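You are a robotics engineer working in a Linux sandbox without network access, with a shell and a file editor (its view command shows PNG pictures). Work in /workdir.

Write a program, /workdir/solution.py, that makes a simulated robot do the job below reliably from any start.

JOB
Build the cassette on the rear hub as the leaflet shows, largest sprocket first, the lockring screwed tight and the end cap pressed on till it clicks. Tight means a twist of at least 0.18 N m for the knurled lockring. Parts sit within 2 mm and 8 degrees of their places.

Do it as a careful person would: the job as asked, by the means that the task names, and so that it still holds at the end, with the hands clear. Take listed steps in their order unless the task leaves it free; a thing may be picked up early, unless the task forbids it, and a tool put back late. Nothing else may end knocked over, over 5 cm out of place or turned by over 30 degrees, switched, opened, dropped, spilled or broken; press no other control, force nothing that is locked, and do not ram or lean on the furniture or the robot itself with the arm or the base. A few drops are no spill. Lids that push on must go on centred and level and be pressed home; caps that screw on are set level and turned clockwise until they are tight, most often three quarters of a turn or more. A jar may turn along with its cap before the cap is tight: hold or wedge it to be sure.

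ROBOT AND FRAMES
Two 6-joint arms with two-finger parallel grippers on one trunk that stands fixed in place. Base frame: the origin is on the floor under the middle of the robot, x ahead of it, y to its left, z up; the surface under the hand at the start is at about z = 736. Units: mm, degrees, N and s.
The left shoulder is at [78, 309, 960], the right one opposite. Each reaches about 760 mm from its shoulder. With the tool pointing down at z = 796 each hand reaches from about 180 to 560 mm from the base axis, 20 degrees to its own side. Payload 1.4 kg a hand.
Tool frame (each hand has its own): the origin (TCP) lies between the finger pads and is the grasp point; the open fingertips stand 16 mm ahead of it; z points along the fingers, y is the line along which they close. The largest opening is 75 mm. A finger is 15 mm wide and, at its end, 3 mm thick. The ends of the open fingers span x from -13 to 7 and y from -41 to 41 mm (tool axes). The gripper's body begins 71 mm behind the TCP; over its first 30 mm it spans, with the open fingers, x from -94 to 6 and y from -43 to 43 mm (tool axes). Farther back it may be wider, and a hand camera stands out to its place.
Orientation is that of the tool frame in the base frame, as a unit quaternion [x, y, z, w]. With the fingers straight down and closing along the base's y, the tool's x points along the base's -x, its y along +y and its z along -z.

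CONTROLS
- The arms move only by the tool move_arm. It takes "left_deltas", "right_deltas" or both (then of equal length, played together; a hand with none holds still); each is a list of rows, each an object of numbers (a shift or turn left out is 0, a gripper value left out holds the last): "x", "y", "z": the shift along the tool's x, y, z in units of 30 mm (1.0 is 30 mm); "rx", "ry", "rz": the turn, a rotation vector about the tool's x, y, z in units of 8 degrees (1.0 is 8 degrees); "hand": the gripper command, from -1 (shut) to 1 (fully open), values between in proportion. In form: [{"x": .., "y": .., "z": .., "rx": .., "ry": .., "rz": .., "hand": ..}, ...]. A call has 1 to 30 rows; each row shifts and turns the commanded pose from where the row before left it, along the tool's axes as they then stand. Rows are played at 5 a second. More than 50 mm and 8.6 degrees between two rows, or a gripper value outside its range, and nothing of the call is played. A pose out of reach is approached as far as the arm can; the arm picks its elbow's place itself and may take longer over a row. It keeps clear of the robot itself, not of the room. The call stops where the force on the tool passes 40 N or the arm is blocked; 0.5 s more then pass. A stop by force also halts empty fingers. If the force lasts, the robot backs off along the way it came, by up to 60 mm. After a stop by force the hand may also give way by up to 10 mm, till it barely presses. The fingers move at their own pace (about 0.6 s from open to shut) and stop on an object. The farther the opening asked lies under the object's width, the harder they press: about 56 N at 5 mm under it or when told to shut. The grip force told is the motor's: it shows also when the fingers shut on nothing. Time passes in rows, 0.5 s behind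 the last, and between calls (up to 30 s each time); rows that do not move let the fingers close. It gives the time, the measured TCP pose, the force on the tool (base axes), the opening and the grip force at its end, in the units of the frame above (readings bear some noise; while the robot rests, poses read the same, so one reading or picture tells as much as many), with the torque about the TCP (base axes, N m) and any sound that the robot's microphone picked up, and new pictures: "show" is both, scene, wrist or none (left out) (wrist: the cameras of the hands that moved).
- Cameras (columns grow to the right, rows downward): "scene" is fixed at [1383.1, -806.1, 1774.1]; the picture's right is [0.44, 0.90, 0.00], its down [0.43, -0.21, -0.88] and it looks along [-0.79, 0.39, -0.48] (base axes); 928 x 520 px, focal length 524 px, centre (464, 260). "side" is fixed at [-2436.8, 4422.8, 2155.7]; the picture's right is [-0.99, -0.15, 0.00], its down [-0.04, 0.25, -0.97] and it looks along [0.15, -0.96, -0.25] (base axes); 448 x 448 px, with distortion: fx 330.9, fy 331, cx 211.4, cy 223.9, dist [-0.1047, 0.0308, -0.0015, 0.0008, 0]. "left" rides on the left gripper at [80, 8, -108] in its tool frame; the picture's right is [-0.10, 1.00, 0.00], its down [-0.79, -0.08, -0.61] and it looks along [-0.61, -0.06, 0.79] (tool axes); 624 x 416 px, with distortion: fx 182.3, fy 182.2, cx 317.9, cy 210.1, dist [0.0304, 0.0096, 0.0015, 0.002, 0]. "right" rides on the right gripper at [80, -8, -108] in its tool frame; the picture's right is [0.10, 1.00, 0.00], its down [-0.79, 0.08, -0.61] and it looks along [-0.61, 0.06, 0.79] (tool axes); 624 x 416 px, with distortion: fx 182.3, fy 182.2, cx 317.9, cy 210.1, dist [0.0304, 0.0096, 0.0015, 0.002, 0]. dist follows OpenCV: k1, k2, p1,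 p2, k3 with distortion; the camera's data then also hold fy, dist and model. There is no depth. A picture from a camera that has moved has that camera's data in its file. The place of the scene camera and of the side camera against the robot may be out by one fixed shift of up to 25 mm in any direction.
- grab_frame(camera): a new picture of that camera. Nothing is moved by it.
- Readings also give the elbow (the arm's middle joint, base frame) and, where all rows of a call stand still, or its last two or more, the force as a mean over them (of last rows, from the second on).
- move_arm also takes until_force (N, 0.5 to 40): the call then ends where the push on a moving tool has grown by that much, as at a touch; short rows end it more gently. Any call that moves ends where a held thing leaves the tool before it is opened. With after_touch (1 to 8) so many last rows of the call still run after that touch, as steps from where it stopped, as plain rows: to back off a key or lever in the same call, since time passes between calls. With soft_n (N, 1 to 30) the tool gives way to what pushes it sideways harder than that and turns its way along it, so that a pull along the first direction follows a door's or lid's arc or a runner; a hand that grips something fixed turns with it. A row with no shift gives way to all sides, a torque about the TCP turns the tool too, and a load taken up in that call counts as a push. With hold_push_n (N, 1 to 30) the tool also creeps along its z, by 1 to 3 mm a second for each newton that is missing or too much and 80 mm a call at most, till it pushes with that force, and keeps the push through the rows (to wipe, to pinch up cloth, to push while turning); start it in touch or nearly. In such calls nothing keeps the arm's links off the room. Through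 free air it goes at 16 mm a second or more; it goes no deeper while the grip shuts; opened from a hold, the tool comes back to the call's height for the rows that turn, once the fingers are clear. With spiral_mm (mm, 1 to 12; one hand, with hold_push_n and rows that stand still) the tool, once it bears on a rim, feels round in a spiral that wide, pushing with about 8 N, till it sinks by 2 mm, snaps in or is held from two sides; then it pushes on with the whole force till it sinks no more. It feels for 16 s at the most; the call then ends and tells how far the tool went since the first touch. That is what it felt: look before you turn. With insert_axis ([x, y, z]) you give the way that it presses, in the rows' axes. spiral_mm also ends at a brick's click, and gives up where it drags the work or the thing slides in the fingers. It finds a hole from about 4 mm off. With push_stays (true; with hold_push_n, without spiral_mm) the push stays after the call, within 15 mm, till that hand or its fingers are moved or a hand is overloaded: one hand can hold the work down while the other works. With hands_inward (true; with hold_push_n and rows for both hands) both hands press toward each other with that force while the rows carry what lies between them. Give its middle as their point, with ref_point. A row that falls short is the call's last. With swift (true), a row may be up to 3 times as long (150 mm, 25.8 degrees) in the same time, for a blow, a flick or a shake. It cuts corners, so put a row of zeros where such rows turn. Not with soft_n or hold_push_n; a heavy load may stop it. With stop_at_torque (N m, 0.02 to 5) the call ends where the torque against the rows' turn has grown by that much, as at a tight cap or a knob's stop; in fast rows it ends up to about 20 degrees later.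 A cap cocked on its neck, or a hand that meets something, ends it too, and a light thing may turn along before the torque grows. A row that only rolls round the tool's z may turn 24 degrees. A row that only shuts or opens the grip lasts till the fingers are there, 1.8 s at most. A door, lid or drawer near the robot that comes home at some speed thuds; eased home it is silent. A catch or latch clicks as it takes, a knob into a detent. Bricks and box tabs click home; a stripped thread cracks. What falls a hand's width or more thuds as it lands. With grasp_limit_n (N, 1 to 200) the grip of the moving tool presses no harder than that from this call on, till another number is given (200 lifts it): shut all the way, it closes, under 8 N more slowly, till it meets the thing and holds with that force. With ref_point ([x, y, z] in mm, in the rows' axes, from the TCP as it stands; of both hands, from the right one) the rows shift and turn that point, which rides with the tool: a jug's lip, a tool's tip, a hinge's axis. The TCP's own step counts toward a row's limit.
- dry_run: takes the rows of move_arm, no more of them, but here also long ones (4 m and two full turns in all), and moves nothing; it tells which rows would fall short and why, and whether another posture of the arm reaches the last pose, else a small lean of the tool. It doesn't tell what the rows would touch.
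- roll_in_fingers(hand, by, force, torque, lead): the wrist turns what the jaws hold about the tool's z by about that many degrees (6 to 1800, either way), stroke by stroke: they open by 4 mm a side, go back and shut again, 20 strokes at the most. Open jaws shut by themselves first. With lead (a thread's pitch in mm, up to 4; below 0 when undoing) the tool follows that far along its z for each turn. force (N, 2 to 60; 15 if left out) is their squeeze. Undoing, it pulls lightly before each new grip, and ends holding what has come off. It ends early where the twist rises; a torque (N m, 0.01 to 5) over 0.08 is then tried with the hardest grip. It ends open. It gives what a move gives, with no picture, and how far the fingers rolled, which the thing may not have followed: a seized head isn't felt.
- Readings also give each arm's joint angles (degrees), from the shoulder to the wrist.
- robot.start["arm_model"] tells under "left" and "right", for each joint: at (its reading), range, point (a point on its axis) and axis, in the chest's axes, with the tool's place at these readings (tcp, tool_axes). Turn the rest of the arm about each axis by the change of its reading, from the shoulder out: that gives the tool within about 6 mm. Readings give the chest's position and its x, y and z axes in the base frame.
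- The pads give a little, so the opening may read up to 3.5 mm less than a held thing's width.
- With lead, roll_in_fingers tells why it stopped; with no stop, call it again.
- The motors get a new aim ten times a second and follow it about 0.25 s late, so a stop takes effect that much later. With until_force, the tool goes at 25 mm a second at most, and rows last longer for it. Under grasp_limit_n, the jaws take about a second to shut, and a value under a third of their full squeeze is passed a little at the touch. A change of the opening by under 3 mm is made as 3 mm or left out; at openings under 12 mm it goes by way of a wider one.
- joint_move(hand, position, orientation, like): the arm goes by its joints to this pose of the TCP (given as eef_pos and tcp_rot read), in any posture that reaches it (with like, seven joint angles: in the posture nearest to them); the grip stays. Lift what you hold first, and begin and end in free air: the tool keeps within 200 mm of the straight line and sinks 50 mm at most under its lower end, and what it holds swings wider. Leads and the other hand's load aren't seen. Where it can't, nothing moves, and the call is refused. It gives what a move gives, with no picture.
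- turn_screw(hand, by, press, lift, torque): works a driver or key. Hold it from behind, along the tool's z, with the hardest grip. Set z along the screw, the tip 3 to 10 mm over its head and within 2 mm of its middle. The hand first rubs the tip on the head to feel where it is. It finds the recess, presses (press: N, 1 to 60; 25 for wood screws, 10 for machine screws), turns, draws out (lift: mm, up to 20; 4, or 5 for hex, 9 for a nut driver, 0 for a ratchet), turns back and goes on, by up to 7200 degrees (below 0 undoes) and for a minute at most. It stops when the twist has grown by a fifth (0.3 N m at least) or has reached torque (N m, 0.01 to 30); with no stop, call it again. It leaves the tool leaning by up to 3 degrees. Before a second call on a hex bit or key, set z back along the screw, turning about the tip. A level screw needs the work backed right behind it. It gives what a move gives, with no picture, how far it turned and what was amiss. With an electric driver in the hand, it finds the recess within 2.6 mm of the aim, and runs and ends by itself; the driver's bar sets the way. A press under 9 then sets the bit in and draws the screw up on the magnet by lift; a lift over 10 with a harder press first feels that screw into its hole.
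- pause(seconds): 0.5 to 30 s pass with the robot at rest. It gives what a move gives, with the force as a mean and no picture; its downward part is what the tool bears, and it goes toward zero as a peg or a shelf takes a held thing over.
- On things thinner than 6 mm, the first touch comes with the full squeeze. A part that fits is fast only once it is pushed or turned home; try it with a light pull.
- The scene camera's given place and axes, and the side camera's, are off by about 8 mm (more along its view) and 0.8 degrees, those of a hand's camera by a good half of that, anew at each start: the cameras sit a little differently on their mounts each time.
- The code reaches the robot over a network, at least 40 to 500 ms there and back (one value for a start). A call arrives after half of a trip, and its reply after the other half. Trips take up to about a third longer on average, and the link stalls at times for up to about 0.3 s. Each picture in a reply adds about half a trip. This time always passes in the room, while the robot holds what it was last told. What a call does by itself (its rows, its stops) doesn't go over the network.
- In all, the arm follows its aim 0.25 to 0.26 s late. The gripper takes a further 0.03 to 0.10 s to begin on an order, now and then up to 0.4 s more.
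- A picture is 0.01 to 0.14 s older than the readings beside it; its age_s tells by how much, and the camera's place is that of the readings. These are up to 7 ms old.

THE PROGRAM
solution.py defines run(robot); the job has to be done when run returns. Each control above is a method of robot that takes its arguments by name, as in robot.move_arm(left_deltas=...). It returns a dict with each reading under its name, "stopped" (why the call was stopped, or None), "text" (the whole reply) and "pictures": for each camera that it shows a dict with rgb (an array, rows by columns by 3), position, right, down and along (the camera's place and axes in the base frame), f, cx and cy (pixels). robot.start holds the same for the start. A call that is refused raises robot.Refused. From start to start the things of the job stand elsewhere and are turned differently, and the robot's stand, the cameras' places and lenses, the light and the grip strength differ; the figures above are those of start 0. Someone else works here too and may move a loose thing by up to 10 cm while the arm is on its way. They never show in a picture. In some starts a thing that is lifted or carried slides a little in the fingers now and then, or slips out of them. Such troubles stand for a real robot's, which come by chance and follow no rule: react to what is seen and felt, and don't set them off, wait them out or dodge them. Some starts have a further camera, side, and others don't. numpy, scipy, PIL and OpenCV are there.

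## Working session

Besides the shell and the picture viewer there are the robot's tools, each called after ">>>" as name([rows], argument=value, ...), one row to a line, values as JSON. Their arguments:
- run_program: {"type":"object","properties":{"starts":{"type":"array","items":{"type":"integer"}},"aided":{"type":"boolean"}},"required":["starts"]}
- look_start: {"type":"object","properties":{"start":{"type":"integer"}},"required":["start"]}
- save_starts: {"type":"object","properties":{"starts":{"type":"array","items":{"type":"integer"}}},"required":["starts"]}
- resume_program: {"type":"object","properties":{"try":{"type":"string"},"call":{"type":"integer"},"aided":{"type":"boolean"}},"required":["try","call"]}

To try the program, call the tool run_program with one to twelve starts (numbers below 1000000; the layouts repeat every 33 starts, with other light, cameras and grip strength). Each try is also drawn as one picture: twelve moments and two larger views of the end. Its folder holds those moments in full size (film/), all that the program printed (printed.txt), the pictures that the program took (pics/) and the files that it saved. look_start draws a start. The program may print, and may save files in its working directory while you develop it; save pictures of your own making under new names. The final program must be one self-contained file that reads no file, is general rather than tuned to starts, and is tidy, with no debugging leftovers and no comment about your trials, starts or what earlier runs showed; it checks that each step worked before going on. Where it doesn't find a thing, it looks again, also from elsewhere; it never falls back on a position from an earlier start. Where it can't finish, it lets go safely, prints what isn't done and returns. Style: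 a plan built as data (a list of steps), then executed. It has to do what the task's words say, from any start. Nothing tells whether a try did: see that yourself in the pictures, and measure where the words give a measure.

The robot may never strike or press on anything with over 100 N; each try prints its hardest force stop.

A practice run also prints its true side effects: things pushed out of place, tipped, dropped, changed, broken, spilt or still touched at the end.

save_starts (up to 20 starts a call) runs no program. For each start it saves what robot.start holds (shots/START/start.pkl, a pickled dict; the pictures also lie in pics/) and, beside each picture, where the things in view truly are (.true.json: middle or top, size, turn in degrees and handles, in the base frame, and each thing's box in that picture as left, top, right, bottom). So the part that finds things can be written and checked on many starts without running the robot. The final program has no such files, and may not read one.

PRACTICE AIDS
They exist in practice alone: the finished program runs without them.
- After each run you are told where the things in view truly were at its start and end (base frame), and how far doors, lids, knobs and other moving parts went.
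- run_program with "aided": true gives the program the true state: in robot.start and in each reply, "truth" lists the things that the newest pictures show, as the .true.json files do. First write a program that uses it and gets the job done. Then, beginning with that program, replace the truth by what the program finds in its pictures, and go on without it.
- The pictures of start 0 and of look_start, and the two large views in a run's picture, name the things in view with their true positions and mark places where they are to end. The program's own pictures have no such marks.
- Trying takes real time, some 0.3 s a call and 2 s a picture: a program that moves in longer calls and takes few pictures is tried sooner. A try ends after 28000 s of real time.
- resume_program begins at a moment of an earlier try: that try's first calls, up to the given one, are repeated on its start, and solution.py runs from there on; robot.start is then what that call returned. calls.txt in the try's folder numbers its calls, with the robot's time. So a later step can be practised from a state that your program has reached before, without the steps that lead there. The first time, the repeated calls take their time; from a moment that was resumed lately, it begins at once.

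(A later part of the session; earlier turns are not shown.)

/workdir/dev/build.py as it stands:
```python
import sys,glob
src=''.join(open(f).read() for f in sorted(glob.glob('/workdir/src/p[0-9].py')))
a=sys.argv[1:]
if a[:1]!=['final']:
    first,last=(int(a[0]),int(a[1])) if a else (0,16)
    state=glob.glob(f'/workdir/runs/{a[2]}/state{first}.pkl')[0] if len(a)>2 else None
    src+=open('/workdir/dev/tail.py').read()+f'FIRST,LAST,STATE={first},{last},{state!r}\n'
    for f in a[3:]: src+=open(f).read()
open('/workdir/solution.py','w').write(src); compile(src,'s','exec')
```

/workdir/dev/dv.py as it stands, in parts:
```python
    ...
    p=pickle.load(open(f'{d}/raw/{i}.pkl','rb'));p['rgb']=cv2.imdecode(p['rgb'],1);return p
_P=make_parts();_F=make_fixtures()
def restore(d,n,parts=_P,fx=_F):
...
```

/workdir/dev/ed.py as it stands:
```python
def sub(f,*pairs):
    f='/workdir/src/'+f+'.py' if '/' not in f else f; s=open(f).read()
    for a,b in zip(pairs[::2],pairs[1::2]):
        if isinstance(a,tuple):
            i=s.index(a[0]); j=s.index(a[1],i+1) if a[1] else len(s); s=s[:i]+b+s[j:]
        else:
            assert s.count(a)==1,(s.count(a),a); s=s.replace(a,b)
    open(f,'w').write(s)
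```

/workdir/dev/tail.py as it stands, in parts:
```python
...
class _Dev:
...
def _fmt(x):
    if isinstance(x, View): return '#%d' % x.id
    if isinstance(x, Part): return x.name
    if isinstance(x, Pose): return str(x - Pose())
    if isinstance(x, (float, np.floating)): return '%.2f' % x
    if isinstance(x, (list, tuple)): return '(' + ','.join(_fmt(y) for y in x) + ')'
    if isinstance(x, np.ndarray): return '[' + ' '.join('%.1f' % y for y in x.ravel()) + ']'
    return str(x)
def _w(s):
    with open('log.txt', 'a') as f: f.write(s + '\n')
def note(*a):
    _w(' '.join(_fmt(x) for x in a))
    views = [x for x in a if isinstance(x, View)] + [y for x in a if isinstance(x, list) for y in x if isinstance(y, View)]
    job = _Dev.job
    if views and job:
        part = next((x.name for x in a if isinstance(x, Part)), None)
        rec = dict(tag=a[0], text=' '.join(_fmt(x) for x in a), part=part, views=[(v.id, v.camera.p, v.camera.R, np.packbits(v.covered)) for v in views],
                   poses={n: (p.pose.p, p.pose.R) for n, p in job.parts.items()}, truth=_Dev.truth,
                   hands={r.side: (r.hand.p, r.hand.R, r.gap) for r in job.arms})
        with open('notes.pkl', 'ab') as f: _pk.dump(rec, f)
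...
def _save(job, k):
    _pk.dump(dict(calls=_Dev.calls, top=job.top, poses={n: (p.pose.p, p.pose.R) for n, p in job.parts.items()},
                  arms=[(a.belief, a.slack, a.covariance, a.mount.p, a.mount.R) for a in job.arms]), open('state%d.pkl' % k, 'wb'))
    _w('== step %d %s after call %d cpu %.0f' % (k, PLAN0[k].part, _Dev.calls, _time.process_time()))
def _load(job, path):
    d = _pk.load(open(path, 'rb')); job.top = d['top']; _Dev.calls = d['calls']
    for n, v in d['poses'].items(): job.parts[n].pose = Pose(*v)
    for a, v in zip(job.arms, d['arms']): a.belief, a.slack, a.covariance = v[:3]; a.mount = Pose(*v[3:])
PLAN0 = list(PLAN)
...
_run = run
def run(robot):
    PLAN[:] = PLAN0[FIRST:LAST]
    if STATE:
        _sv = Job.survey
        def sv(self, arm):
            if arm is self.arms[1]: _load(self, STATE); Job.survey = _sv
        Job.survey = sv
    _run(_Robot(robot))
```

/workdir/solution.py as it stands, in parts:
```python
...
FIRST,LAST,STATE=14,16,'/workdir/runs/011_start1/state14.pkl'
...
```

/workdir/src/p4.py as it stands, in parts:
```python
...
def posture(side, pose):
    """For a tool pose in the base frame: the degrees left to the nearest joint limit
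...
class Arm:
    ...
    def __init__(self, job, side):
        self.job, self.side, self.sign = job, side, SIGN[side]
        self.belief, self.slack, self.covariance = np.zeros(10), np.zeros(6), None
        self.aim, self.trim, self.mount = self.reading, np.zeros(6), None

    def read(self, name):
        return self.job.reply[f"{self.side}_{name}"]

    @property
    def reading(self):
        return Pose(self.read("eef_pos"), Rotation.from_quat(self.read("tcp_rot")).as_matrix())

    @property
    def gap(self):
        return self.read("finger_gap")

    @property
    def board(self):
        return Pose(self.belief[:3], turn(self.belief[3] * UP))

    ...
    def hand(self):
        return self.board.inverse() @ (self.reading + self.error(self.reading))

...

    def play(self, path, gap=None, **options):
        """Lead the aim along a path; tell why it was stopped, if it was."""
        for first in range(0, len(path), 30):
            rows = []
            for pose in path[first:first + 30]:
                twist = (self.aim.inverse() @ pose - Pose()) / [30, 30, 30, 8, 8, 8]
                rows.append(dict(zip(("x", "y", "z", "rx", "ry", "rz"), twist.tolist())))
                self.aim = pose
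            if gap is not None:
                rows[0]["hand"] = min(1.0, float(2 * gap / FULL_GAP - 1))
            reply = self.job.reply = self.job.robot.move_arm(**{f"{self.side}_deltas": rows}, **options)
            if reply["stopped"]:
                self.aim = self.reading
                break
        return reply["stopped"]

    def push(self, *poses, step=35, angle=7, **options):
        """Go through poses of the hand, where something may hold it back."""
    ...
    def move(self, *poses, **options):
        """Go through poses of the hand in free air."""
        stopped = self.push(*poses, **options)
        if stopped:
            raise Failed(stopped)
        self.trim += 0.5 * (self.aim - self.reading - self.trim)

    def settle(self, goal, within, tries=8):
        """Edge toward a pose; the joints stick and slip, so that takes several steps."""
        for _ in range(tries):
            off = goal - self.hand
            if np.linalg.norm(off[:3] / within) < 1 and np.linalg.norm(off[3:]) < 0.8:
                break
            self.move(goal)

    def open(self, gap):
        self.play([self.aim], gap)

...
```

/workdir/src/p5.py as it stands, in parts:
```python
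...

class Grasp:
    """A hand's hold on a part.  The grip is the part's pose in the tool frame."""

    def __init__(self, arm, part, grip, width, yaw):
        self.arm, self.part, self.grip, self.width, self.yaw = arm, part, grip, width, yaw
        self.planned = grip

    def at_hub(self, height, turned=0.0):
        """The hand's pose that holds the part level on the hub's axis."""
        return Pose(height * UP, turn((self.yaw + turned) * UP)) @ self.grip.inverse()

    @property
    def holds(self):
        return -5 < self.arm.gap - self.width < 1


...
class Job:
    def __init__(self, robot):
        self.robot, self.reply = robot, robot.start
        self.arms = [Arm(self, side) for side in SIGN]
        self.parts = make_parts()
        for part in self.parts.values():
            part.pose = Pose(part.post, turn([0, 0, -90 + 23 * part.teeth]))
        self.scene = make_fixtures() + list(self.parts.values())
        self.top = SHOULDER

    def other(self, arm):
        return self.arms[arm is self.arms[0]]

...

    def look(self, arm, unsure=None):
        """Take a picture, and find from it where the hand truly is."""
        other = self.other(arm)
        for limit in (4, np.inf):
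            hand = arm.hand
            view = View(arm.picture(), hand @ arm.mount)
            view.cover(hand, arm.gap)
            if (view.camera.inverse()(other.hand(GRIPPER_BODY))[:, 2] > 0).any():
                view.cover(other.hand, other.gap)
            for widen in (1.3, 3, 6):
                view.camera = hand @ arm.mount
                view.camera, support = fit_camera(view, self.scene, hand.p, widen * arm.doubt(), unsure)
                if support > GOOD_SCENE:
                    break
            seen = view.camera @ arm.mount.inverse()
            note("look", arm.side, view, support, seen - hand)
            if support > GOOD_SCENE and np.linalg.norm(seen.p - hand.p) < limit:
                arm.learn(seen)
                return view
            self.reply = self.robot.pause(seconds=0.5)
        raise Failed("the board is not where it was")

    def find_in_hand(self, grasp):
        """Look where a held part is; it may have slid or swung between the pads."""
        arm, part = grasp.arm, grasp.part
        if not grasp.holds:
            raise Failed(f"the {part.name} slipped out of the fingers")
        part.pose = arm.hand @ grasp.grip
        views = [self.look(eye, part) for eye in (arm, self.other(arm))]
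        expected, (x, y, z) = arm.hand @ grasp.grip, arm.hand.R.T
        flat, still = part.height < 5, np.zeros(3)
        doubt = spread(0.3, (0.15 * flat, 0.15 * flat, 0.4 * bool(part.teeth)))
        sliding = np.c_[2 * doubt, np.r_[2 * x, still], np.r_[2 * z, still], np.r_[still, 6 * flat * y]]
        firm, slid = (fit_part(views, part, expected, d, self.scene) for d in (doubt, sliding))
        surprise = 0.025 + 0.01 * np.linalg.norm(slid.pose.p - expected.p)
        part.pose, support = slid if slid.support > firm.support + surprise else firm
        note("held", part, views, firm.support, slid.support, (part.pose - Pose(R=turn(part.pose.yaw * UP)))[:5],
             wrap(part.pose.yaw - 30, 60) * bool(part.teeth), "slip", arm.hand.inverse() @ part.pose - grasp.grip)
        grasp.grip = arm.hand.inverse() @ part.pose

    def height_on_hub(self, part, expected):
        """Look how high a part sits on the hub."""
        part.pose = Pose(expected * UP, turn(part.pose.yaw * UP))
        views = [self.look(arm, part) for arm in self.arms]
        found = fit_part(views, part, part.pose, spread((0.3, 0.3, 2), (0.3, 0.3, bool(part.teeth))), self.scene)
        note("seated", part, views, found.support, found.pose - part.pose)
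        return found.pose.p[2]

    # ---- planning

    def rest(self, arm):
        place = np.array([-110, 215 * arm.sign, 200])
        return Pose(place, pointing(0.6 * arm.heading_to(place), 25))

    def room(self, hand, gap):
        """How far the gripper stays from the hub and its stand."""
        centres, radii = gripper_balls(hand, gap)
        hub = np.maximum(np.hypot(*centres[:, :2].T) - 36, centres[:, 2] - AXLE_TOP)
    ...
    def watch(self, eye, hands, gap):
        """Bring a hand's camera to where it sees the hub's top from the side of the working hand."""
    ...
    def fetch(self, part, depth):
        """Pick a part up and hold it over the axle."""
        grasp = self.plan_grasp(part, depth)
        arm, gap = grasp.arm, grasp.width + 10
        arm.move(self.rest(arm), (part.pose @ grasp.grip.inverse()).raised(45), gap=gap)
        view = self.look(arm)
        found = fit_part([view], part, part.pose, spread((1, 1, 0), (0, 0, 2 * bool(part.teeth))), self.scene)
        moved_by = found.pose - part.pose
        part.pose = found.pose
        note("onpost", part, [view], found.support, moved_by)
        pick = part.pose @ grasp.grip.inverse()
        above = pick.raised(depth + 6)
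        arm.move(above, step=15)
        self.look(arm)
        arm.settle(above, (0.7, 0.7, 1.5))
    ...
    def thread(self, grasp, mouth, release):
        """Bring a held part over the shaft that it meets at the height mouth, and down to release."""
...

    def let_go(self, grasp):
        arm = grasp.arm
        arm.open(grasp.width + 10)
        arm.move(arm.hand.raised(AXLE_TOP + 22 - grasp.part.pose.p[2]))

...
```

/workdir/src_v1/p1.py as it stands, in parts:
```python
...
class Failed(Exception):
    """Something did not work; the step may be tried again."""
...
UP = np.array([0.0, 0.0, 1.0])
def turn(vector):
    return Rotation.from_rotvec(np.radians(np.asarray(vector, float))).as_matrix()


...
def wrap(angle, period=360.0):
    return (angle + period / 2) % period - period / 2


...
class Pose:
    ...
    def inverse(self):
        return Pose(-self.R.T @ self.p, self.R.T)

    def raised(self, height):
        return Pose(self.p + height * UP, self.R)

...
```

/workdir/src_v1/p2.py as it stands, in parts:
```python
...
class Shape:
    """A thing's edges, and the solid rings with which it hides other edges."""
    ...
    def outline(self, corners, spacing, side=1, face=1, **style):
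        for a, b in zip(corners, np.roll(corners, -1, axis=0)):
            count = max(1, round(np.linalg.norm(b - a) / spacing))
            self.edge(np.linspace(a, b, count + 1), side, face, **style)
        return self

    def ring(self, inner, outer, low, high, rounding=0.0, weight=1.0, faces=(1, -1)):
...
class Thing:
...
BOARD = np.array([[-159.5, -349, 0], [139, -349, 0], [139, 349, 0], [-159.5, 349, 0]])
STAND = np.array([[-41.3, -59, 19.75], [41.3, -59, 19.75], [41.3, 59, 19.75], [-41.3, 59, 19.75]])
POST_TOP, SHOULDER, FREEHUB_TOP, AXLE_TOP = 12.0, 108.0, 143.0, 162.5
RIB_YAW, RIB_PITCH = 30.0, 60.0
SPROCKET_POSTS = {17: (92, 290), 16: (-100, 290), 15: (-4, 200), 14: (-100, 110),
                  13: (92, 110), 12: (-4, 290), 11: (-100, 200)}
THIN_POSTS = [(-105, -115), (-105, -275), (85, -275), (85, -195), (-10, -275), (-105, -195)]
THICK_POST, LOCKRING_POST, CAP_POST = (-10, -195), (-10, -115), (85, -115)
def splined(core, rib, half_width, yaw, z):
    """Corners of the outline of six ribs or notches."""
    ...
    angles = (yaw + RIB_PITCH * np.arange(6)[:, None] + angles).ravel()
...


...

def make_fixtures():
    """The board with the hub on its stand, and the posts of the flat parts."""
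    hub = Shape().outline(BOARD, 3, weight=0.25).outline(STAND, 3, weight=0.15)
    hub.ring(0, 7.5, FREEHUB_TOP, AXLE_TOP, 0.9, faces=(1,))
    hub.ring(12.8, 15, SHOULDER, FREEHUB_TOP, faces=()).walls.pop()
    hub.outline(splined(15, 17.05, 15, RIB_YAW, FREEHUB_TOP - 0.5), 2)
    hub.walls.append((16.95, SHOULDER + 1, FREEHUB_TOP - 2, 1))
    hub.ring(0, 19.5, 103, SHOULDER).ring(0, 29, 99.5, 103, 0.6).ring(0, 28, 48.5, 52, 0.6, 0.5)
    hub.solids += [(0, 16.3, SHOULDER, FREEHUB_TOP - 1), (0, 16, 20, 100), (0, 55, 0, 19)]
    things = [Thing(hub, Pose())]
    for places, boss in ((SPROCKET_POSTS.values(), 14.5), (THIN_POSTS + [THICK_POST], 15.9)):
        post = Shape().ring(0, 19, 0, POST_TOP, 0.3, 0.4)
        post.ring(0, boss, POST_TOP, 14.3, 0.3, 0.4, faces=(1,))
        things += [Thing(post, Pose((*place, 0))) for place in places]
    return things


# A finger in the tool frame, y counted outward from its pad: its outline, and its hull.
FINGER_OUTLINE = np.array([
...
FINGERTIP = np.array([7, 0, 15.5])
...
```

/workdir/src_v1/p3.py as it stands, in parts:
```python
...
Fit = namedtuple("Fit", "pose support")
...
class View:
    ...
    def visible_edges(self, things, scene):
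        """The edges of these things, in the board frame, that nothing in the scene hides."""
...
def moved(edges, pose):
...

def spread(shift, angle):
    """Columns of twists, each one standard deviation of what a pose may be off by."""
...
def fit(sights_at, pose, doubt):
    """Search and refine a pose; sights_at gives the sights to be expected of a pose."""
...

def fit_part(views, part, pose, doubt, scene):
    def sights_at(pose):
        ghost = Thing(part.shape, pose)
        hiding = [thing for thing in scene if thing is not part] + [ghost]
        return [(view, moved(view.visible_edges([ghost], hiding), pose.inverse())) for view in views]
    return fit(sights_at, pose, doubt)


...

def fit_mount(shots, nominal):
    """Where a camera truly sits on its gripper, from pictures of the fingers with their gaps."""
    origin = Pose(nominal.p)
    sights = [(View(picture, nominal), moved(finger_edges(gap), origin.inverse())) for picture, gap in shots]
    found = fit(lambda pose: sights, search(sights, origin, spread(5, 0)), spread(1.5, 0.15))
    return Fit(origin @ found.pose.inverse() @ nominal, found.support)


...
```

```bash
cd /workdir/dev && cat > e3.py <<'E'
from ed import sub
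sub('p2',
('def make_fixtures','# A finger in'),
'''def make_hub():
    hub = Shape().outline(STAND, 3, weight=0.15)
    hub.ring(0, 7.5, FREEHUB_TOP, AXLE_TOP, 0.9, faces=(1,))
    hub.ring(12.8, 15, SHOULDER, FREEHUB_TOP, faces=()).walls.pop()
    hub.outline(splined(15, 17.05, 15, RIB_YAW, FREEHUB_TOP - 0.5), 2)
    hub.walls.append((16.95, SHOULDER + 1, FREEHUB_TOP - 2, 1))
    hub.ring(0, 19.5, 103, SHOULDER).ring(0, 29, 99.5, 103, 0.6).ring(0, 28, 48.5, 52, 0.6, 0.5)
    hub.solids += [(0, 16.3, SHOULDER, FREEHUB_TOP - 1), (0, 16, 20, 100), (0, 55, 0, 19)]
    return Thing(hub, Pose())


def make_board():
    """The board, followed by the posts of the flat parts."""
    things = [Thing(Shape().outline(BOARD, 3, weight=0.25), Pose())]
    for places, boss in ((SPROCKET_POSTS.values(), 14.5), (THIN_POSTS + [THICK_POST], 15.9)):
        post = Shape().ring(0, 19, 0, POST_TOP, 0.3, 0.4)
        post.ring(0, boss, POST_TOP, 14.3, 0.3, 0.4, faces=(1,))
        things += [Thing(post, Pose((*place, 0))) for place in places]
    return things


''')
sub('p3',
('def fit_part','def fit_mount'),
'''def fit_things(views, things, pose, doubt, scene):
    """Fit the pose of the first of the things; the others ride on it."""
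    others = [thing for thing in scene if thing not in things]

    def sights_at(pose):
        ghosts = [Thing(thing.shape, pose @ things[0].pose.inverse() @ thing.pose) for thing in things]
        return [(view, moved(view.visible_edges(ghosts, others + ghosts), pose.inverse())) for view in views]
    return fit(sights_at, pose, doubt)


def fit_camera(view, scene, pivot, doubt, unsure=()):
    """Correct a view's camera by the scene it shows; the doubt is that of a pose at the pivot."""
    origin, known = Pose(pivot), [thing for thing in scene if thing not in unsure]
    sights = [(view, moved(view.visible_edges(known, scene), origin.inverse()))]
    found = fit(lambda pose: sights, origin, doubt)
    return Fit(origin @ found.pose.inverse() @ view.camera, found.support)


''')
sub('p4',
'''    def play(self, path''','''    def reframe(self, origin):
        board = self.board @ origin
        self.belief[:4] = *board.p, board.yaw

    def play(self, path''',
'self.trim += 0.5 *','self.trim += 0.35 *')
sub('p5',
'''    @property
    def holds(self):
        return -5 < self.arm.gap - self.width < 1
''','''    def arc(self, height, end):
        """Poses that turn the part about the hub's axis from where it is."""
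        turned = self.turned
        return [self.at_hub(height, a) for a in np.linspace(turned, end, int(abs(end - turned) / 6) + 2)[1:]]

    @property
    def turned(self):
        return wrap((self.arm.hand @ self.grip).yaw - self.yaw)

    @property
    def height(self):
        return (self.arm.hand @ self.grip).p[2]

    @property
    def holds(self):
        return -3.7 < self.arm.gap - self.width < 1
''',
'''        self.scene = make_fixtures() + list(self.parts.values())
''','''        self.board, self.built = make_board(), [make_hub()]
        self.scene = self.board + self.built + list(self.parts.values())
''',
'def look(self, arm, unsure=None)','def look(self, arm, unsure=())',
'views = [self.look(eye, part) for eye in (arm, self.other(arm))]','views = [self.look(eye, [part]) for eye in (arm, self.other(arm))]',
'fit_part(views, part, expected, d, self.scene)','fit_things(views, [part], expected, d, self.scene)',
'views = [self.look(arm, part) for arm in self.arms]','views = [self.look(arm, [part]) for arm in self.arms]',
'found = fit_part(views, part, part.pose,','found = fit_things(views, [part], part.pose,',
'found = fit_part([view], part, part.pose,','found = fit_things([view], [part], part.pose,',
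'''    # ---- planning
''','''    def find_hub(self):
        """The stand is loose on the board: look where it is, and keep the frame's origin on it."""
        views = [self.look(arm, self.built) for arm in self.arms]
        found = fit_things(views, self.built, Pose(), spread((4, 4, 0), (0, 0, 5)), self.scene)
        note("hub", views, found.support, found.pose)
        for thing in self.scene:
            if thing not in self.built:
                thing.pose = found.pose.inverse() @ thing.pose
        for arm in self.arms:
            arm.reframe(found.pose)

    # ---- planning
''',
('    def let_go','def run('),
'''    def let_go(self, grasp, rise):
        grasp.arm.open(grasp.width + 10)
        grasp.arm.move(grasp.arm.hand.raised(rise))

    def stack(self, part):
        depth = np.clip(FREEHUB_TOP - self.top + part.height / 2 - 2.5, 3.5, 7)
        grasp = self.fetch(part, depth)
        self.thread(grasp, FREEHUB_TOP, self.top + max(0, depth - part.height / 2 - 3 * bool(part.teeth)))
        self.let_go(grasp, AXLE_TOP + 22 - grasp.height)
        part.pose = Pose(self.top * UP, turn(grasp.yaw * UP))
        self.height_on_hub(part, self.top)
        self.built.append(part)
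        self.top += part.height
        grasp.arm.move(self.rest(grasp.arm))

    def regrip(self, grasp):
        """Swing back and take the lockring anew, with the fingertips clear of the teeth under it."""
        arm, part = grasp.arm, grasp.part
        arm.move(*grasp.arc(self.top + 8, STROKE))
        part.pose.p[2] = self.height_on_hub(part, part.pose.p[2])
        low, high = self.top + 2.6, part.pose.p[2] + part.height - 1.8
        goal = grasp.at_hub(0, STROKE)
        goal = goal.raised((low + high) / 2 - goal(FINGERTIP)[2])
        for _ in range(5):
            arm.move(goal, step=2)
            arm.settle(goal, (1.5, 1.5, (high - low) / 3))
            arm.open(0)
            note("regrip", low, arm.hand(FINGERTIP)[2], high)
            if grasp.holds and low < arm.hand(FINGERTIP)[2] < high:
                return
            self.let_go(grasp, 4)
        raise Failed("the lockring could not be gripped")

    def twist(self, grasp):
        """Turn the lockring by one stroke; tell whether it got tight."""
        arm, height = grasp.arm, grasp.height
        path = grasp.arc(height - 1.5, -STROKE) + [grasp.at_hub(height + 1, -STROKE)]
        if not arm.push(*path, stop_at_torque=0.25):
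            self.drag.append(arm.read("moment")[2])
            return False
        for turned in grasp.turned - np.arange(2, 22, 2):
            arm.push(grasp.at_hub(height + 1, turned))
            if arm.read("moment")[2] - np.median(self.drag) > TIGHT:
                return True
        return False

    def screw_on(self, part):
        grasp = self.fetch(part, 3.5)
        self.thread(grasp, AXLE_TOP + 5, self.top + 4)
        self.let_go(grasp, 4)
        self.built.append(part)
        grasp.grip, self.drag = grasp.planned, [0.1]
        sweep = [grasp.at_hub(self.top + 4, share * STROKE) for share in (0, -1, -0.5, 0.5, 1)]
        self.watch(self.other(grasp.arm), sweep, grasp.width + 10)
        for _ in range(25):
            self.regrip(grasp)
            tight = self.twist(grasp)
            grasp.arm.open(grasp.width + 10)
            if tight:
                break
        grasp.arm.move(grasp.arm.hand.raised(35))
        grasp.arm.move(self.rest(grasp.arm))
        self.find_hub()
        part.pose.p[2] = self.height_on_hub(part, self.top)
        self.top = part.pose.p[2] + part.height

    def press_on(self, part):
        grasp = self.fetch(part, 6)
        arm, lean = grasp.arm, np.zeros(6)
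        self.thread(grasp, AXLE_TOP, AXLE_TOP - 6)
        for depth in range(0, 60, 3):
            goal = grasp.at_hub(self.top - depth)
            stopped = arm.push(goal + lean, step=2)
            lean[3:] += 0.5 * (goal - arm.hand)[3:]
            text = self.reply["text"]
            self.find_in_hand(grasp)
            note("press", arm.aim - arm.reading - arm.trim, 10 * np.linalg.solve(posture(arm.side, arm.reading)[1], arm.aim - arm.reading - arm.trim),
                 posture(arm.side, arm.reading)[1].T @ np.r_[np.array(arm.read("ft_force")) * 0.0573, arm.read("moment")])
            if stopped or arm.read("ft_force")[2] > 33 or "click" in text:
                break
        note(text, list(self.reply))
        arm.push(grasp.at_hub(self.top), step=8)
        self.let_go(grasp, 30)
        self.height_on_hub(part, self.top)


''',
'class Grasp:','''STROKE = 45.0       # the lockring is turned from this many degrees one side to as many the other
TIGHT = 0.33        # N m beyond the drag of the joints; much more would turn the stand along


class Grasp:''')
sub('/workdir/dev/tail.py',
"    _w(' '.join(_fmt(x) for x in a))\n","""    extra = ''
    if a[0] in ('seated', 'press', 'hub') and _Dev.truth and _Dev.job.top > 141:
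        extra = ' ' + ' '.join('%s%s/%d/%d' % (t['name'][:4], [int(x) for x in t['centre']], t['yaw'], t['tilt']) for t in _Dev.truth if t['centre'][2] > 850 and t['name'][:4] in ('elev', 'knur', 'axle')).replace(', ', ',')
    _w(' '.join(_fmt(x) for x in a) + extra)
""",
"truth=_Dev.truth,","truth=_Dev.truth, board=(job.board[0].pose.p, job.board[0].pose.R),",
"    for a, v in zip(job.arms, d['arms'])","""    job.built += [job.parts[s.part] for s in PLAN0[:FIRST]]
    for t in job.board: t.pose = Pose(*d.get('board', ())) @ t.pose
    if 'board' not in d:
        job.top = SHOULDER
        for p in job.built[1:]: p.pose.p[2] = job.top; job.top += p.height
    for a, v in zip(job.arms, d['arms'])""",
"top=job.top,","top=job.top, board=(job.board[0].pose.p, job.board[0].pose.R),")
sub('/workdir/dev/dv.py','_F=make_fixtures()','_F=None',
"    vs=[]\n","""    vs=[];fx=make_board()
    for t in fx: t.pose=Pose(*n.get('board',()))@t.pose
    fx=[make_hub()]+fx
""")
E
python e3.py && python build.py 14 16 011_start1; python - <<'E'
import pickle
d=pickle.load(open('/workdir/runs/011_start1/state14.pkl','rb'));print(d['top'],[(k,round(v[0][2],2)) for k,v in d['poses'].items()])
E
```

```text
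144.35 [('sprocket 17', np.float64(112.5)), ('sprocket 16', np.float64(117.5)), ('sprocket 15', np.float64(122.5)), ('sprocket 14', np.float64(127.5)), ('sprocket 13', np.float64(132.5)), ('sprocket 12', np.float64(137.5)), ('sprocket 11', np.float64(142.5)), ('thin spacer 1', np.float64(114.35)), ('thin spacer 2', np.float64(119.35)), ('thin spacer 3', np.float64(124.35)), ('thin spacer 4', np.float64(129.35)), ('thin spacer 5', np.float64(134.35)), ('thin spacer 6', np.float64(139.35)), ('thick spacer', np.float64(108.0)), ('lockring', np.float64(13.0)), ('end cap', np.float64(8.0))]
```

>>> resume_program(try="011_start1", call=888, aided=true)

```text
start 1: the program ran to its end; ended at 993 s after 285 calls; force stops 0; side effects: none; picture: runs/015_start1/film.png
truly, at the start (base frame, mm): thick spacer middle [464.0, -163.0, 774.0], turned -96.0 degrees; seventeen tooth sprocket middle [612.0, 310.0, 773.0], turned -65.0 degrees; thin spacer middle [377.0, -74.0, 774.0], turned -96.0 degrees; sixteen tooth sprocket middle [421.0, 328.0, 773.0], turned -88.0 degrees; thin spacer middle [370.0, -154.0, 774.0], turned -96.0 degrees; fifteen tooth sprocket middle [508.0, 230.0, 773.0], turned -111.0 degrees; thin spacer middle [362.0, -234.0, 774.0], turned -96.0 degrees; fourteen tooth sprocket middle [404.0, 149.0, 773.0], turned -134.0 degrees; thin spacer middle [456.0, -243.0, 774.0], turned -96.0 degrees; thirteen tooth sprocket middle [595.0, 131.0, 773.0], turned -157.0 degrees; thin spacer middle [551.0, -252.0, 774.0], turned -96.0 degrees; twelve tooth sprocket middle [517.0, 319.0, 773.0], turned -180.0 degrees; thin spacer middle [559.0, -172.0, 774.0], turned -96.0 degrees; eleven tooth sprocket middle [412.0, 239.0, 773.0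], turned 157.0 degrees; knurled lockring middle [472.0, -83.0, 775.0], turned -6.0 degrees; axle end cap middle [566.0, -92.0, 775.0], turned -6.0 degrees
truly, at the end (base frame, mm): seventeen tooth sprocket middle [493.0, 30.0, 873.0], turned -95.0 degrees; sixteen tooth sprocket middle [493.0, 30.0, 878.0], turned -96.0 degrees; thin spacer middle [493.0, 30.0, 901.0], turned -84.0 degrees; fifteen tooth sprocket middle [493.0, 31.0, 883.0], turned -156.0 degrees; fourteen tooth sprocket middle [493.0, 30.0, 888.0], turned -156.0 degrees; thin spacer middle [493.0, 31.0, 896.0], turned -62.0 degrees; thirteen tooth sprocket middle [493.0, 31.0, 893.0], turned -156.0 degrees; twelve tooth sprocket middle [493.0, 31.0, 898.0], turned 144.0 degrees; eleven tooth sprocket middle [493.0, 30.0, 903.0], turned 142.0 degrees; knurled lockring middle [493.0, 30.0, 906.0], turned -22.0 degrees; axle end cap middle [493.0, 30.0, 921.0], turned 6.0 degrees; freehub stand middle [493.0, 30.0, 841.0], turned -96.0 degrees; cassette kit board middle [483.0, 31.0, 772.0], turned -96.0 degrees; cassette leaflet middle [787.0, 17.0, 881.0], turned -98.0 degrees; blue t-shirt middle [722.0, 508.0, 780.0], its own corners (two of the hem, then the upper outer ends) [[644.0, 509.0, 750.0], [717.0, 512.0, 750.0], [763.0, 403.0, 749.0], [676.0, 589.0, 749.0]], the middle of its top edge [804.0, 476.0, 753.0], 20% lying open
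```

```bash
cd /workdir; L=runs/015*/log.txt; grep -E "regrip|seated|stop|hub|closed" $L | sed -e "s/{'stop_at_torque': 0.25}/T/;s/(#[0-9]*,#[0-9]*)//" | cut -c1-135; grep -A12 "torque grew" $L | cut -c1-110; grep -E -B4 "^press" $L | grep -v "^look\|^held\|^--" | cut -c1-230; tail -32 $L | grep -v "^left\|^right\|^chest"| cut -c1-420
```

```text
closed 37.20 39.00 52.00 [0.2 -0.5 0.8 0.1 -0.2 -0.0]
seated lockring  0.72 [-0.1 -0.0 -0.1 -0.0 -0.4 0.0] elev[493,30,902]/144/0 knur[493,30,909]/4/0
regrip 146.05 149.84 153.15
   c972 t767 r 16r T p[490.9 31.4 929.0] F[-5.4 -4.8 -2.9] M[0.08, -0.09, 0.08] g37.2/52  
seated lockring  0.72 [-0.1 -0.2 -0.3 -0.4 -0.2 -0.0] elev[493,30,902]/144/0 knur[493,30,908]/-85/0
regrip 146.05 149.06 152.87
   c979 t778 r 17r T p[489.9 31.0 928.0] F[-5.0 -5.2 -3.8] M[0.16, -0.13, 0.04] g37.2/52  
seated lockring  0.71 [0.1 -0.1 -0.3 -0.4 -0.3 0.0] elev[493,30,902]/144/0 knur[493,30,908]/-174/0
regrip 146.05 149.56 152.61
   c986 t790 r 17r T p[491.2 30.5 928.6] F[-5.7 -4.9 -6.3] M[-0.05, -0.1, 0.1] g37.2/52  
seated lockring  0.73 [0.1 -0.2 -0.2 -0.4 -0.3 0.0] elev[493,30,902]/144/0 knur[493,30,908]/97/0
regrip 146.05 150.00 152.36
   c993 t802 r 17r T p[489.7 32.1 928.7] F[-6.0 -7.1 -4.1] M[-0.07, -0.05, 0.09] g37.2/52  
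seated lockring  0.73 [0.1 -0.1 -0.2 -0.3 -0.1 0.0] elev[493,30,902]/144/0 knur[493,30,908]/8/0
regrip 146.05 148.80 152.13
   c1000 t814 r 17r T p[490.5 32.0 927.4] F[-5.5 -7.0 -0.5] M[0.02, -0.09, 0.09] g37.2/51  
seated lockring  0.71 [0.1 -0.1 -0.3 -0.3 -0.0 -0.0] elev[493,30,902]/144/0 knur[493,30,907]/-82/0
regrip 146.05 149.24 151.82
   c1007 t826 r 17r T p[490.0 31.4 928.6] F[-5.8 -5.1 -2.8] M[0.15, -0.03, 0.06] g37.2/52  
seated lockring  0.70 [0.0 -0.2 -0.6 -0.3 -0.2 0.0] elev[493,30,903]/144/0 knur[493,30,907]/-172/0
regrip 146.05 147.83 151.26
   c1014 t838 r 17r T p[491.3 31.6 928.9] F[-5.4 -5.9 0.2] M[0.12, -0.1, 0.07] g37.2/52  
seated lockring  0.71 [-0.0 -0.1 0.0 -0.3 -0.3 -0.0] elev[493,30,902]/144/0 knur[493,30,907]/98/0
regrip 146.05 148.68 151.27
   c1022 t851 r 17r T p[490.6 31.8 927.1] F[4.3 2.7 4.2] M[-0.29, 0.16, 0.06] g37.2/52  
seated lockring  0.71 [-0.1 -0.2 -0.6 -0.3 -0.1 0.0] elev[493,30,903]/144/0 knur[493,30,907]/9/0
regrip 146.05 148.55 150.70
   c1031 t865 r 17r T p[491.7 31.1 927.9] F[-5.0 -5.9 -0.5] M[0.15, -0.1, 0.1] g37.2/51  
seated lockring  0.70 [-0.4 -0.0 0.2 -0.1 -0.2 -0.0] elev[493,30,902]/144/0 knur[493,30,906]/-81/0
regrip 146.05 147.91 150.85
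   c1039 t878 r 17r T p[490.6 31.2 926.1] F[2.0 0.4 0.0] M[0.19, -0.05, 0.01] g37.2/52  
seated lockring  0.68 [-0.1 -0.1 -0.7 -0.2 -0.2 0.0] elev[493,30,903]/144/0 knur[493,30,906]/-171/0
regrip 146.05 146.19 150.11
   c1049 t892 r 17r T p[490.4 31.3 924.6] F[-7.1 -7.1 0.6] M[0.16, -0.07, 0.1] g37.2/52  
seated lockring  0.67 [-0.1 -0.3 -0.3 -0.1 -0.2 0.0] elev[493,30,903]/144/0 knur[493,30,906]/99/0
regrip 146.05 149.55 149.78
   c1058 t906 r 17r T p[490.0 31.1 929.1] F[-5.9 -5.0 -3.5] M[-0.08, 0.02, 0.08] g37.2/52  
seated lockring  0.63 [-0.0 -0.1 -0.1 -0.4 -0.2 -0.0] elev[493,30,903]/143/0 knur[493,30,906]/7/0
regrip 146.05 147.95 149.69
   c1065 t917 r 17r T p[491.1 28.8 927.5] F[-4.8 -1.8 -0.2] M[0.07, 0.11, -0.09] g37.2/52 stopped in row 5 (right hand): the torque gre
hub  0.54 [ 0.15  0.29  0.    0.    0.   -0.31] elev[493,30,903]/142/0 knur[493,30,906]/-22/0
seated lockring  0.69 [0.4 -0.4 -0.1 -0.3 -0.2 0.0] elev[493,30,903]/142/0 knur[493,30,906]/-22/0
closed 19.80 20.80 52.00 [1.9 0.9 4.3 0.1 -0.1 0.0]
chest axes: [[1.0, 0.0, 0.0009], [0.0, 1.0, 0.0003], [-0.0009, -0.0003, 1.0]] (stopped,text,time,left_eef_pos,left_tcp_rot,left_ft_forc
seated end cap  0.74 [0.3 -0.2 1.5 -0.0 -0.3 0.0] elev[493,30,903]/142/0 knur[493,30,906]/-22/0 axle[493,30,921]/6/0
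   c1065 t917 r 17r {'stop_at_torque': 0.25} p[491.1 28.8 927.5] F[-4.8 -1.8 -0.2] M[0.07, 0.11, -0.09] g37.2/
   c1066 t917 r 1r  p[491.6 27.5 927.5] F[-4.4 -2.1 -2.9] M[0.02, -0.06, 0.09] g37.2/52  
   c1067 t918 r 1r  p[491.4 27.8 927.3] F[-5.4 -3.1 0.1] M[0.04, -0.08, 0.39] g37.2/52  
   c1068 t919 r 1r  p[491.3 27.8 927.6] F[4.7 2.4 1.7] M[-0.01, -0.12, 0.3] g37.2/52  
   c1069 t920 r 1r  p[491.3 27.9 928.0] F[7.0 4.9 0.8] M[-0.05, 0.01, 0.36] g37.2/52  
   c1070 t920 r 1r  p[491.3 27.7 928.3] F[6.0 4.5 1.3] M[-0.07, -0.05, 0.32] g37.2/52  
   c1071 t921 r 1r  p[491.2 27.8 928.2] F[6.0 4.0 -0.3] M[-0.08, -0.02, 0.43] g37.2/53  
   c1072 t922 r 1r  p[491.1 27.3 928.1] F[6.7 3.9 0.8] M[0.04, -0.02, 0.05] g49.0/0  
   c1073 t924 r 3r  p[489.5 24.8 964.7] F[-2.6 -0.9 -2.4] M[-0.03, -0.03, -0.02] g49.0/0  
   c1074 t926 r 9r  p[366.3 -174.9 961.3] F[2.5 1.2 1.4] M[0.03, -0.02, 0.02] g49.0/0  
look left #52 0.71 [0.2 0.3 -0.4 -0.0 0.1 -0.0]
look right #53 0.69 [-0.8 0.2 -0.9 0.8 -0.1 0.2]
hub (#52,#53) 0.54 [ 0.15  0.29  0.    0.    0.   -0.31] elev[493,30,903]/142/0 knur[493,30,906]/-22/0
   c1132 t970 r 3r  p[491.8 28.2 940.0] F[4.3 3.0 5.3] M[-0.04, 0.0, -0.04] g19.8/52  
press [-0.4 0.1 -1.9 -0.3 0.3 -0.4] [0.8 4.3 -4.5 4.3 2.5 3.9] [-0.2 -2.8 -2.9 -1.6 0.1 0.0] elev[493,30,903]/142/0 knur[493,30,906]/-22/0 axle[493,30,922]/8/1
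   c1135 t971 r 3r  p[491.6 28.2 939.0] F[2.6 2.5 9.2] M[-0.07, 0.1, 0.01] g19.8/52  
press [-0.1 0.2 -5.0 -0.6 0.4 -0.5] [1.3 7.8 -4.6 3.3 4.7 4.1] [0.2 -4.8 -3.7 -1.5 -0.1 0.0] elev[493,30,903]/142/0 knur[493,30,906]/-22/0 axle[493,30,922]/8/1
   c1138 t972 r 2r  p[490.9 29.6 937.9] F[-0.3 -0.8 11.0] M[-0.03, 0.06, 0.03] g19.8/52  
press [0.6 -1.2 -7.7 -0.7 0.5 -0.6] [-0.2 8.8 -0.7 0.6 5.0 3.5] [-0.2 -5.7 -3.5 -0.7 0.0 -0.0] elev[493,30,903]/142/0 knur[493,30,906]/-22/0 axle[493,30,922]/7/1
   c1141 t974 r 3r  p[490.0 30.7 937.4] F[-7.1 -6.1 10.5] M[0.01, 0.02, 0.01] g19.8/52  
press [0.7 -0.9 -11.1 -1.0 0.7 -0.4] [0.3 12.8 -0.8 -0.6 5.5 2.3] [-0.3 -5.3 -1.6 1.3 0.0 -0.0] elev[493,30,903]/142/0 knur[493,30,906]/-22/0 axle[493,30,921]/7/1
   c1144 t975 r 2r  p[489.6 31.0 935.9] F[-6.3 -6.1 14.2] M[0.0, 0.08, 0.02] g19.8/52  heard: snap
press [0.1 -0.1 -13.0 -0.9 0.7 -0.3] [1.1 12.8 3.5 -4.6 4.5 1.8] [-0.5 -7.1 -2.9 0.9 0.1 -0.0] elev[493,30,903]/142/0 knur[493,30,906]/-22/0 axle[493,30,921]/7/0
   c1147 t977 r 2r  p[489.7 31.0 934.9] F[-7.9 -5.6 18.0] M[-0.04, -0.07, -0.05] g19.8/52  
press [-0.2 0.4 -15.5 -0.7 1.1 -0.2] [0.4 14.6 5.4 -6.9 0.5 2.3] [0.2 -9.2 -4.0 0.7 0.0 0.0] elev[493,30,903]/142/0 knur[493,30,906]/-22/0 axle[493,30,921]/7/0
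   c1150 t978 r 3r  p[490.7 30.2 934.3] F[-5.7 -4.5 23.1] M[-0.02, 0.05, -0.02] g19.8/52  
press [-0.9 1.2 -18.9 -0.5 1.1 0.0] [0.9 11.8 18.6 -18.3 -1.8 1.6] [-0.1 -11.8 -6.1 -0.2 -0.0 0.0] elev[493,30,903]/142/0 knur[493,30,906]/-22/0 axle[493,30,921]/6/0
   c1153 t980 r 2r  p[491.4 29.3 933.1] F[-6.8 -5.4 25.4] M[-0.06, 0.09, -0.08] g19.8/52  
press [-0.9 1.1 -21.4 -0.3 1.1 0.0] [0.1 9.1 29.4 -27.9 -4.2 2.1] [-0.2 -12.9 -6.5 0.0 0.0 0.1] elev[493,30,903]/142/0 knur[493,30,906]/-22/0 axle[493,30,921]/7/0
   c1158 t982 r 0r {'seconds': 0.5} p[491.4 28.7 928.6] F[-7.2 -6.4 25.8] M[-0.1, 0.05, -0.03] g19.8/52  
press [-0.2 0.8 -21.0 -1.0 1.0 -0.1] [1.6 16.0 15.3 -17.4 3.1 1.6] [-0.4 -13.1 -6.4 0.2 0.1 -0.0] elev[493,30,903]/142/0 knur[493,30,906]/-22/0 axle[493,30,921]/6/0
   c1161 t984 r 4r  p[489.8 29.2 924.9] F[-11.1 -7.7 29.3] M[-0.03, -0.04, 0.01] g19.8/52  
press [1.3 0.0 -24.7 -1.1 1.0 -0.2] [0.0 19.7 17.0 -21.8 2.8 0.2] [0.4 -14.8 -6.8 0.7 -0.2 0.0] elev[493,30,903]/142/0 knur[493,30,906]/-22/0 axle[493,30,921]/6/0
   c1164 t986 r 4r  p[489.3 30.3 922.6] F[-12.4 -9.7 34.0] M[0.03, -0.12, -0.01] g19.8/52  
press [0.1 -0.7 -29.1 -1.6 1.3 -0.4] [1.2 22.1 20.9 -22.8 6.8 2.6] [-0.1 -17.3 -7.9 0.8 -0.0 -0.0] elev[493,30,903]/142/0 knur[493,30,906]/-22/0 axle[493,30,921]/6/0
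look right #91 0.57 [0.8 -1.0 1.3 0.2 -0.2 -0.2]
look left #92 0.63 [-0.1 -0.1 -0.0 0.0 -0.0 -0.0]
held end cap (#91,#92) 0.75 0.76 [0.6 -0.1 152.6 0.9 -0.4] 0.00 slip [-0.3 -0.0 -0.7 0.0 0.0 0.0]
press [0.1 -0.7 -29.1 -1.6 1.3 -0.4] [1.2 22.1 20.9 -22.8 6.8 2.6] [-0.1 -17.3 -7.9 0.8 -0.0 -0.0] elev[493,30,903]/142/0 knur[493,30,906]/-22/0 axle[493,30,921]/6/0
time: 986.1
   c1167 t988 r 6r  p[491.0 31.3 934.2] F[-2.9 -2.2 16.4] M[0.02, 0.01, 0.01] g19.8/52  
   c1168 t990 r 1r  p[490.9 30.6 936.7] F[1.6 1.7 2.2] M[-0.02, 0.02, -0.01] g30.8/0  
   c1169 t991 r 4r  p[492.2 32.7 968.1] F[-2.2 -1.5 -0.7] M[0.05, -0.04, -0.03] g30.8/0  
look left #93 0.64 [0.6 0.2 -0.4 -0.0 0.0 0.0]
look right #94 0.57 [-0.8 0.3 -15.6 -1.3 1.3 0.0]
   c1172 t993 r 0r {'seconds': 0.5} p[492.1 32.8 967.9] F[-3.9 -3.2 -1.1] M[0.01, -0.02, 0.0] g30.8/0  
look right #95 0.56 [-0.7 0.2 -15.3 -1.4 1.3 0.0]
seated end cap (#93,#95) 0.74 [0.3 -0.2 1.5 -0.0 -0.3 0.0] elev[493,30,903]/142/0 knur[493,30,906]/-22/0 axle[493,30,921]/6/0
```

```bash
cd /workdir && L=runs/015*/log.txt; sed -n '/grasp end cap/,/c1132/p' $L | cut -c1-120; grep -o "(stopped,text.*" $L
```

```text
grasp end cap right tilt 30 headings 30.31 43.22
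   c1079 t930 r 11r  p[567.3 -91.9 838.4] F[-6.6 -2.2 -0.6] M[0.01, -0.03, -0.02] g31.2/0  
look right #56 0.56 [1.8 -1.7 3.3 -0.5 0.2 -0.3]
   c1081 t931 r 0r {'seconds': 0.5} p[567.4 -91.9 838.6] F[-4.7 -2.2 0.0] M[0.01, -0.04, -0.03] g31.2/0  
look right #57 0.56 [1.7 -1.8 3.2 -0.5 0.2 -0.3]
onpost end cap (#57) 0.80 [0.1 0.3 0.0 0.0 0.0 0.0]
   c1083 t932 r 5r  p[563.6 -91.2 802.2] F[-1.2 0.3 1.4] M[-0.04, 0.05, 0.0] g31.2/0  
look right #58 0.59 [0.9 -0.6 0.0 0.1 -0.1 0.1]
   c1085 t933 r 1r  p[563.6 -91.2 802.3] F[-0.2 0.3 1.6] M[-0.02, 0.01, 0.01] g31.2/0  
   c1086 t934 r 1r  p[560.7 -91.2 798.5] F[3.1 1.1 -0.2] M[-0.03, 0.04, 0.05] g31.2/0  
   c1087 t935 r 1r  p[562.5 -91.3 799.7] F[-1.7 -0.9 -0.1] M[-0.02, 0.03, -0.02] g31.2/0  
   c1088 t936 r 1r  p[562.5 -90.8 800.1] F[3.1 1.3 -0.7] M[-0.01, -0.01, 0.03] g31.2/0  
   c1089 t937 r 3r  p[563.7 -91.3 789.9] F[-1.6 -0.5 1.3] M[-0.04, 0.02, 0.01] g31.2/0  
   c1090 t938 r 1r  p[563.6 -91.2 790.0] F[0.0 -0.3 1.9] M[-0.01, -0.02, 0.0] g31.2/0  
   c1091 t938 r 1r  p[563.3 -90.5 789.9] F[-4.3 -1.3 1.1] M[-0.05, 0.0, 0.0] g31.2/0  
   c1092 t939 r 1r  p[563.3 -90.5 789.9] F[-3.4 -1.0 1.1] M[-0.01, 0.01, 0.01] g31.2/0  
   c1093 t940 r 1r  p[563.6 -90.3 789.8] F[-1.6 -0.4 0.8] M[-0.01, 0.01, -0.03] g31.2/0  
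   c1094 t941 r 1r  p[562.4 -89.7 788.9] F[0.6 0.0 1.5] M[-0.08, 0.01, -0.01] g31.2/0  
   c1095 t942 r 1r  p[562.4 -90.1 787.7] F[-4.7 -2.2 0.6] M[-0.02, -0.05, 0.0] g31.2/0  
   c1096 t942 r 1r  p[562.2 -90.5 787.3] F[-4.7 -1.0 0.6] M[-0.02, 0.01, 0.01] g31.2/0  
   c1097 t943 r 1r  p[562.5 -90.5 788.0] F[2.6 1.6 -1.5] M[0.02, 0.01, 0.02] g31.2/0  
look right #59 0.65 [-0.2 -0.4 -1.2 -0.0 0.0 0.0]
   c1099 t944 r 1r  p[563.2 -90.3 788.8] F[-1.2 -0.7 -1.6] M[0.0, -0.02, -0.02] g31.2/0  
   c1100 t945 r 1r  p[563.2 -90.5 788.7] F[-1.0 -0.5 -1.2] M[-0.04, -0.03, 0.05] g31.2/0  
   c1101 t946 r 1r  p[564.2 -89.6 789.8] F[-1.2 -0.6 -1.2] M[0.01, -0.05, 0.0] g31.2/0  
   c1102 t946 r 1r  p[564.2 -89.5 789.9] F[-0.5 -1.4 -1.4] M[0.05, -0.06, -0.02] g31.2/0  
   c1103 t947 r 1r  p[563.7 -89.9 789.5] F[4.3 1.6 -1.5] M[0.01, -0.02, 0.04] g31.2/0  
   c1104 t948 r 1r  p[562.9 -90.1 789.3] F[5.7 2.0 -1.5] M[-0.01, -0.01, -0.01] g31.2/0  
   c1105 t949 r 1r  p[562.7 -90.1 789.0] F[3.8 1.9 -1.9] M[-0.01, -0.05, 0.01] g31.2/0  
   c1106 t949 r 1r  p[563.2 -90.4 790.6] F[-2.0 -0.8 -0.1] M[-0.01, -0.05, 0.0] g31.2/0  
look right #60 0.64 [0.1 0.2 0.1 0.0 0.0 -0.0]
   c1108 t950 r 1r  p[564.8 -89.7 793.3] F[-3.6 -2.6 0.4] M[-0.02, -0.05, -0.02] g19.8/52  
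look right #61 0.60 [0.3 0.1 0.8 0.0 -0.0 0.0]
closed 19.80 20.80 52.00 [1.9 0.9 4.3 0.1 -0.1 0.0]
   c1110 t952 r 5r  p[562.6 -89.4 833.6] F[-0.1 -0.9 -2.5] M[0.0, -0.04, -0.01] g19.8/52  
watch 224.38 (50,240,42,10)
   c1111 t953 l 1r  p[467.8 176.2 924.2] F[1.2 -0.7 -0.5] M[0.03, -0.03, 0.0] g20.5/0  
   c1112 t957 r 17r  p[488.7 27.9 973.8] F[-6.9 -6.7 -3.6] M[0.04, -0.07, -0.03] g19.8/52  
look right #62 0.58 [-0.8 0.6 -2.4 -0.5 -0.0 -0.1]
look left #63 0.65 [0.1 -0.5 -0.2 0.1 -0.0 -0.1]
held end cap (#62,#63) 0.77 0.77 [-0.1 -2.4 188.3 0.1 -0.3] 0.00 slip [-2.4 -0.2 -1.2 0.0 0.0 -0.0]
   c1115 t959 r 4r  p[487.4 28.9 949.6] F[6.0 5.1 2.2] M[-0.06, 0.03, -0.02] g19.8/52  
   c1116 t960 r 1r  p[487.9 29.1 949.6] F[1.4 0.4 0.3] M[0.0, 0.03, -0.04] g19.8/52  
   c1117 t960 r 1r  p[489.6 31.1 953.3] F[-3.7 -2.9 -1.2] M[0.02, 0.0, -0.02] g19.8/52  
   c1118 t961 r 1r  p[488.7 30.4 950.5] F[3.2 2.5 1.2] M[-0.03, -0.03, -0.04] g19.8/52  
   c1119 t962 r 1r  p[488.7 30.4 950.5] F[3.6 2.4 1.2] M[-0.04, 0.0, -0.05] g19.8/52  
   c1120 t963 r 1r  p[489.5 30.9 951.4] F[-6.2 -5.1 -2.5] M[0.0, -0.04, -0.02] g19.8/52  
   c1121 t963 r 1r  p[489.9 30.5 952.1] F[-0.6 -0.8 0.2] M[0.0, -0.03, -0.05] g19.8/52  
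   c1122 t964 r 1r  p[489.4 31.0 951.8] F[-2.7 -1.7 -2.0] M[0.0, -0.01, -0.03] g19.8/52  
   c1123 t965 r 1r  p[489.4 31.0 951.8] F[-2.0 -2.0 -1.4] M[0.01, -0.01, -0.09] g19.8/52  
look right #64 0.58 [-0.1 0.2 -0.1 0.0 0.1 0.1]
look left #65 0.65 [0.0 0.0 -0.0 0.0 0.0 0.0]
held end cap (#64,#65) 0.75 0.75 [-0.3 0.6 165.9 0.1 -0.0] 0.00 slip [0.3 -0.1 0.1 -0.0 -0.0 0.0]
   c1126 t967 r 5r  p[490.6 28.7 945.7] F[2.6 2.1 1.9] M[-0.03, 0.03, 0.01] g19.8/52  
look right #66 0.57 [-1.2 1.0 0.0 -0.1 0.1 0.1]
look left #67 0.65 [0.1 0.0 0.0 -0.0 0.0 -0.0]
held end cap (#66,#67) 0.78 0.78 [0.1 -0.2 159.8 -0.1 -0.2] 0.00 slip [-0.3 0.3 0.2 -0.0 -0.0 -0.0]
   c1129 t968 r 1r {'until_force': 15} p[491.4 27.8 941.3] F[5.0 3.6 1.6] M[-0.07, 0.02, -0.05] g19.8/52  
look right #68 0.57 [-0.7 0.5 -0.6 -0.1 -0.1 0.1]
look left #69 0.64 [-0.1 -0.0 -0.0 0.0 -0.0 0.0]
held end cap (#68,#69) 0.65 0.64 [0.1 -0.5 154.6 -0.1 -0.1] 0.00 slip [0.2 0.0 0.2 0.0 -0.0 0.0]
   c1132 t970 r 3r  p[491.8 28.2 940.0] F[4.3 3.0 5.3] M[-0.04, 0.0, -0.04] g19.8/52  
(stopped,text,time,left_eef_pos,left_tcp_rot,left_ft_force,left_moment,left_finger_gap,left_grip_force,left_joint angles,left_elbow,right_eef_pos,right_tcp_rot,right_ft_force,right_moment,right_finger_gap,right_grip_force,right_joint angles,right_elbow,right joints allow a turn about the tool's z of,chest position,chest axes,truth,pictures)
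```

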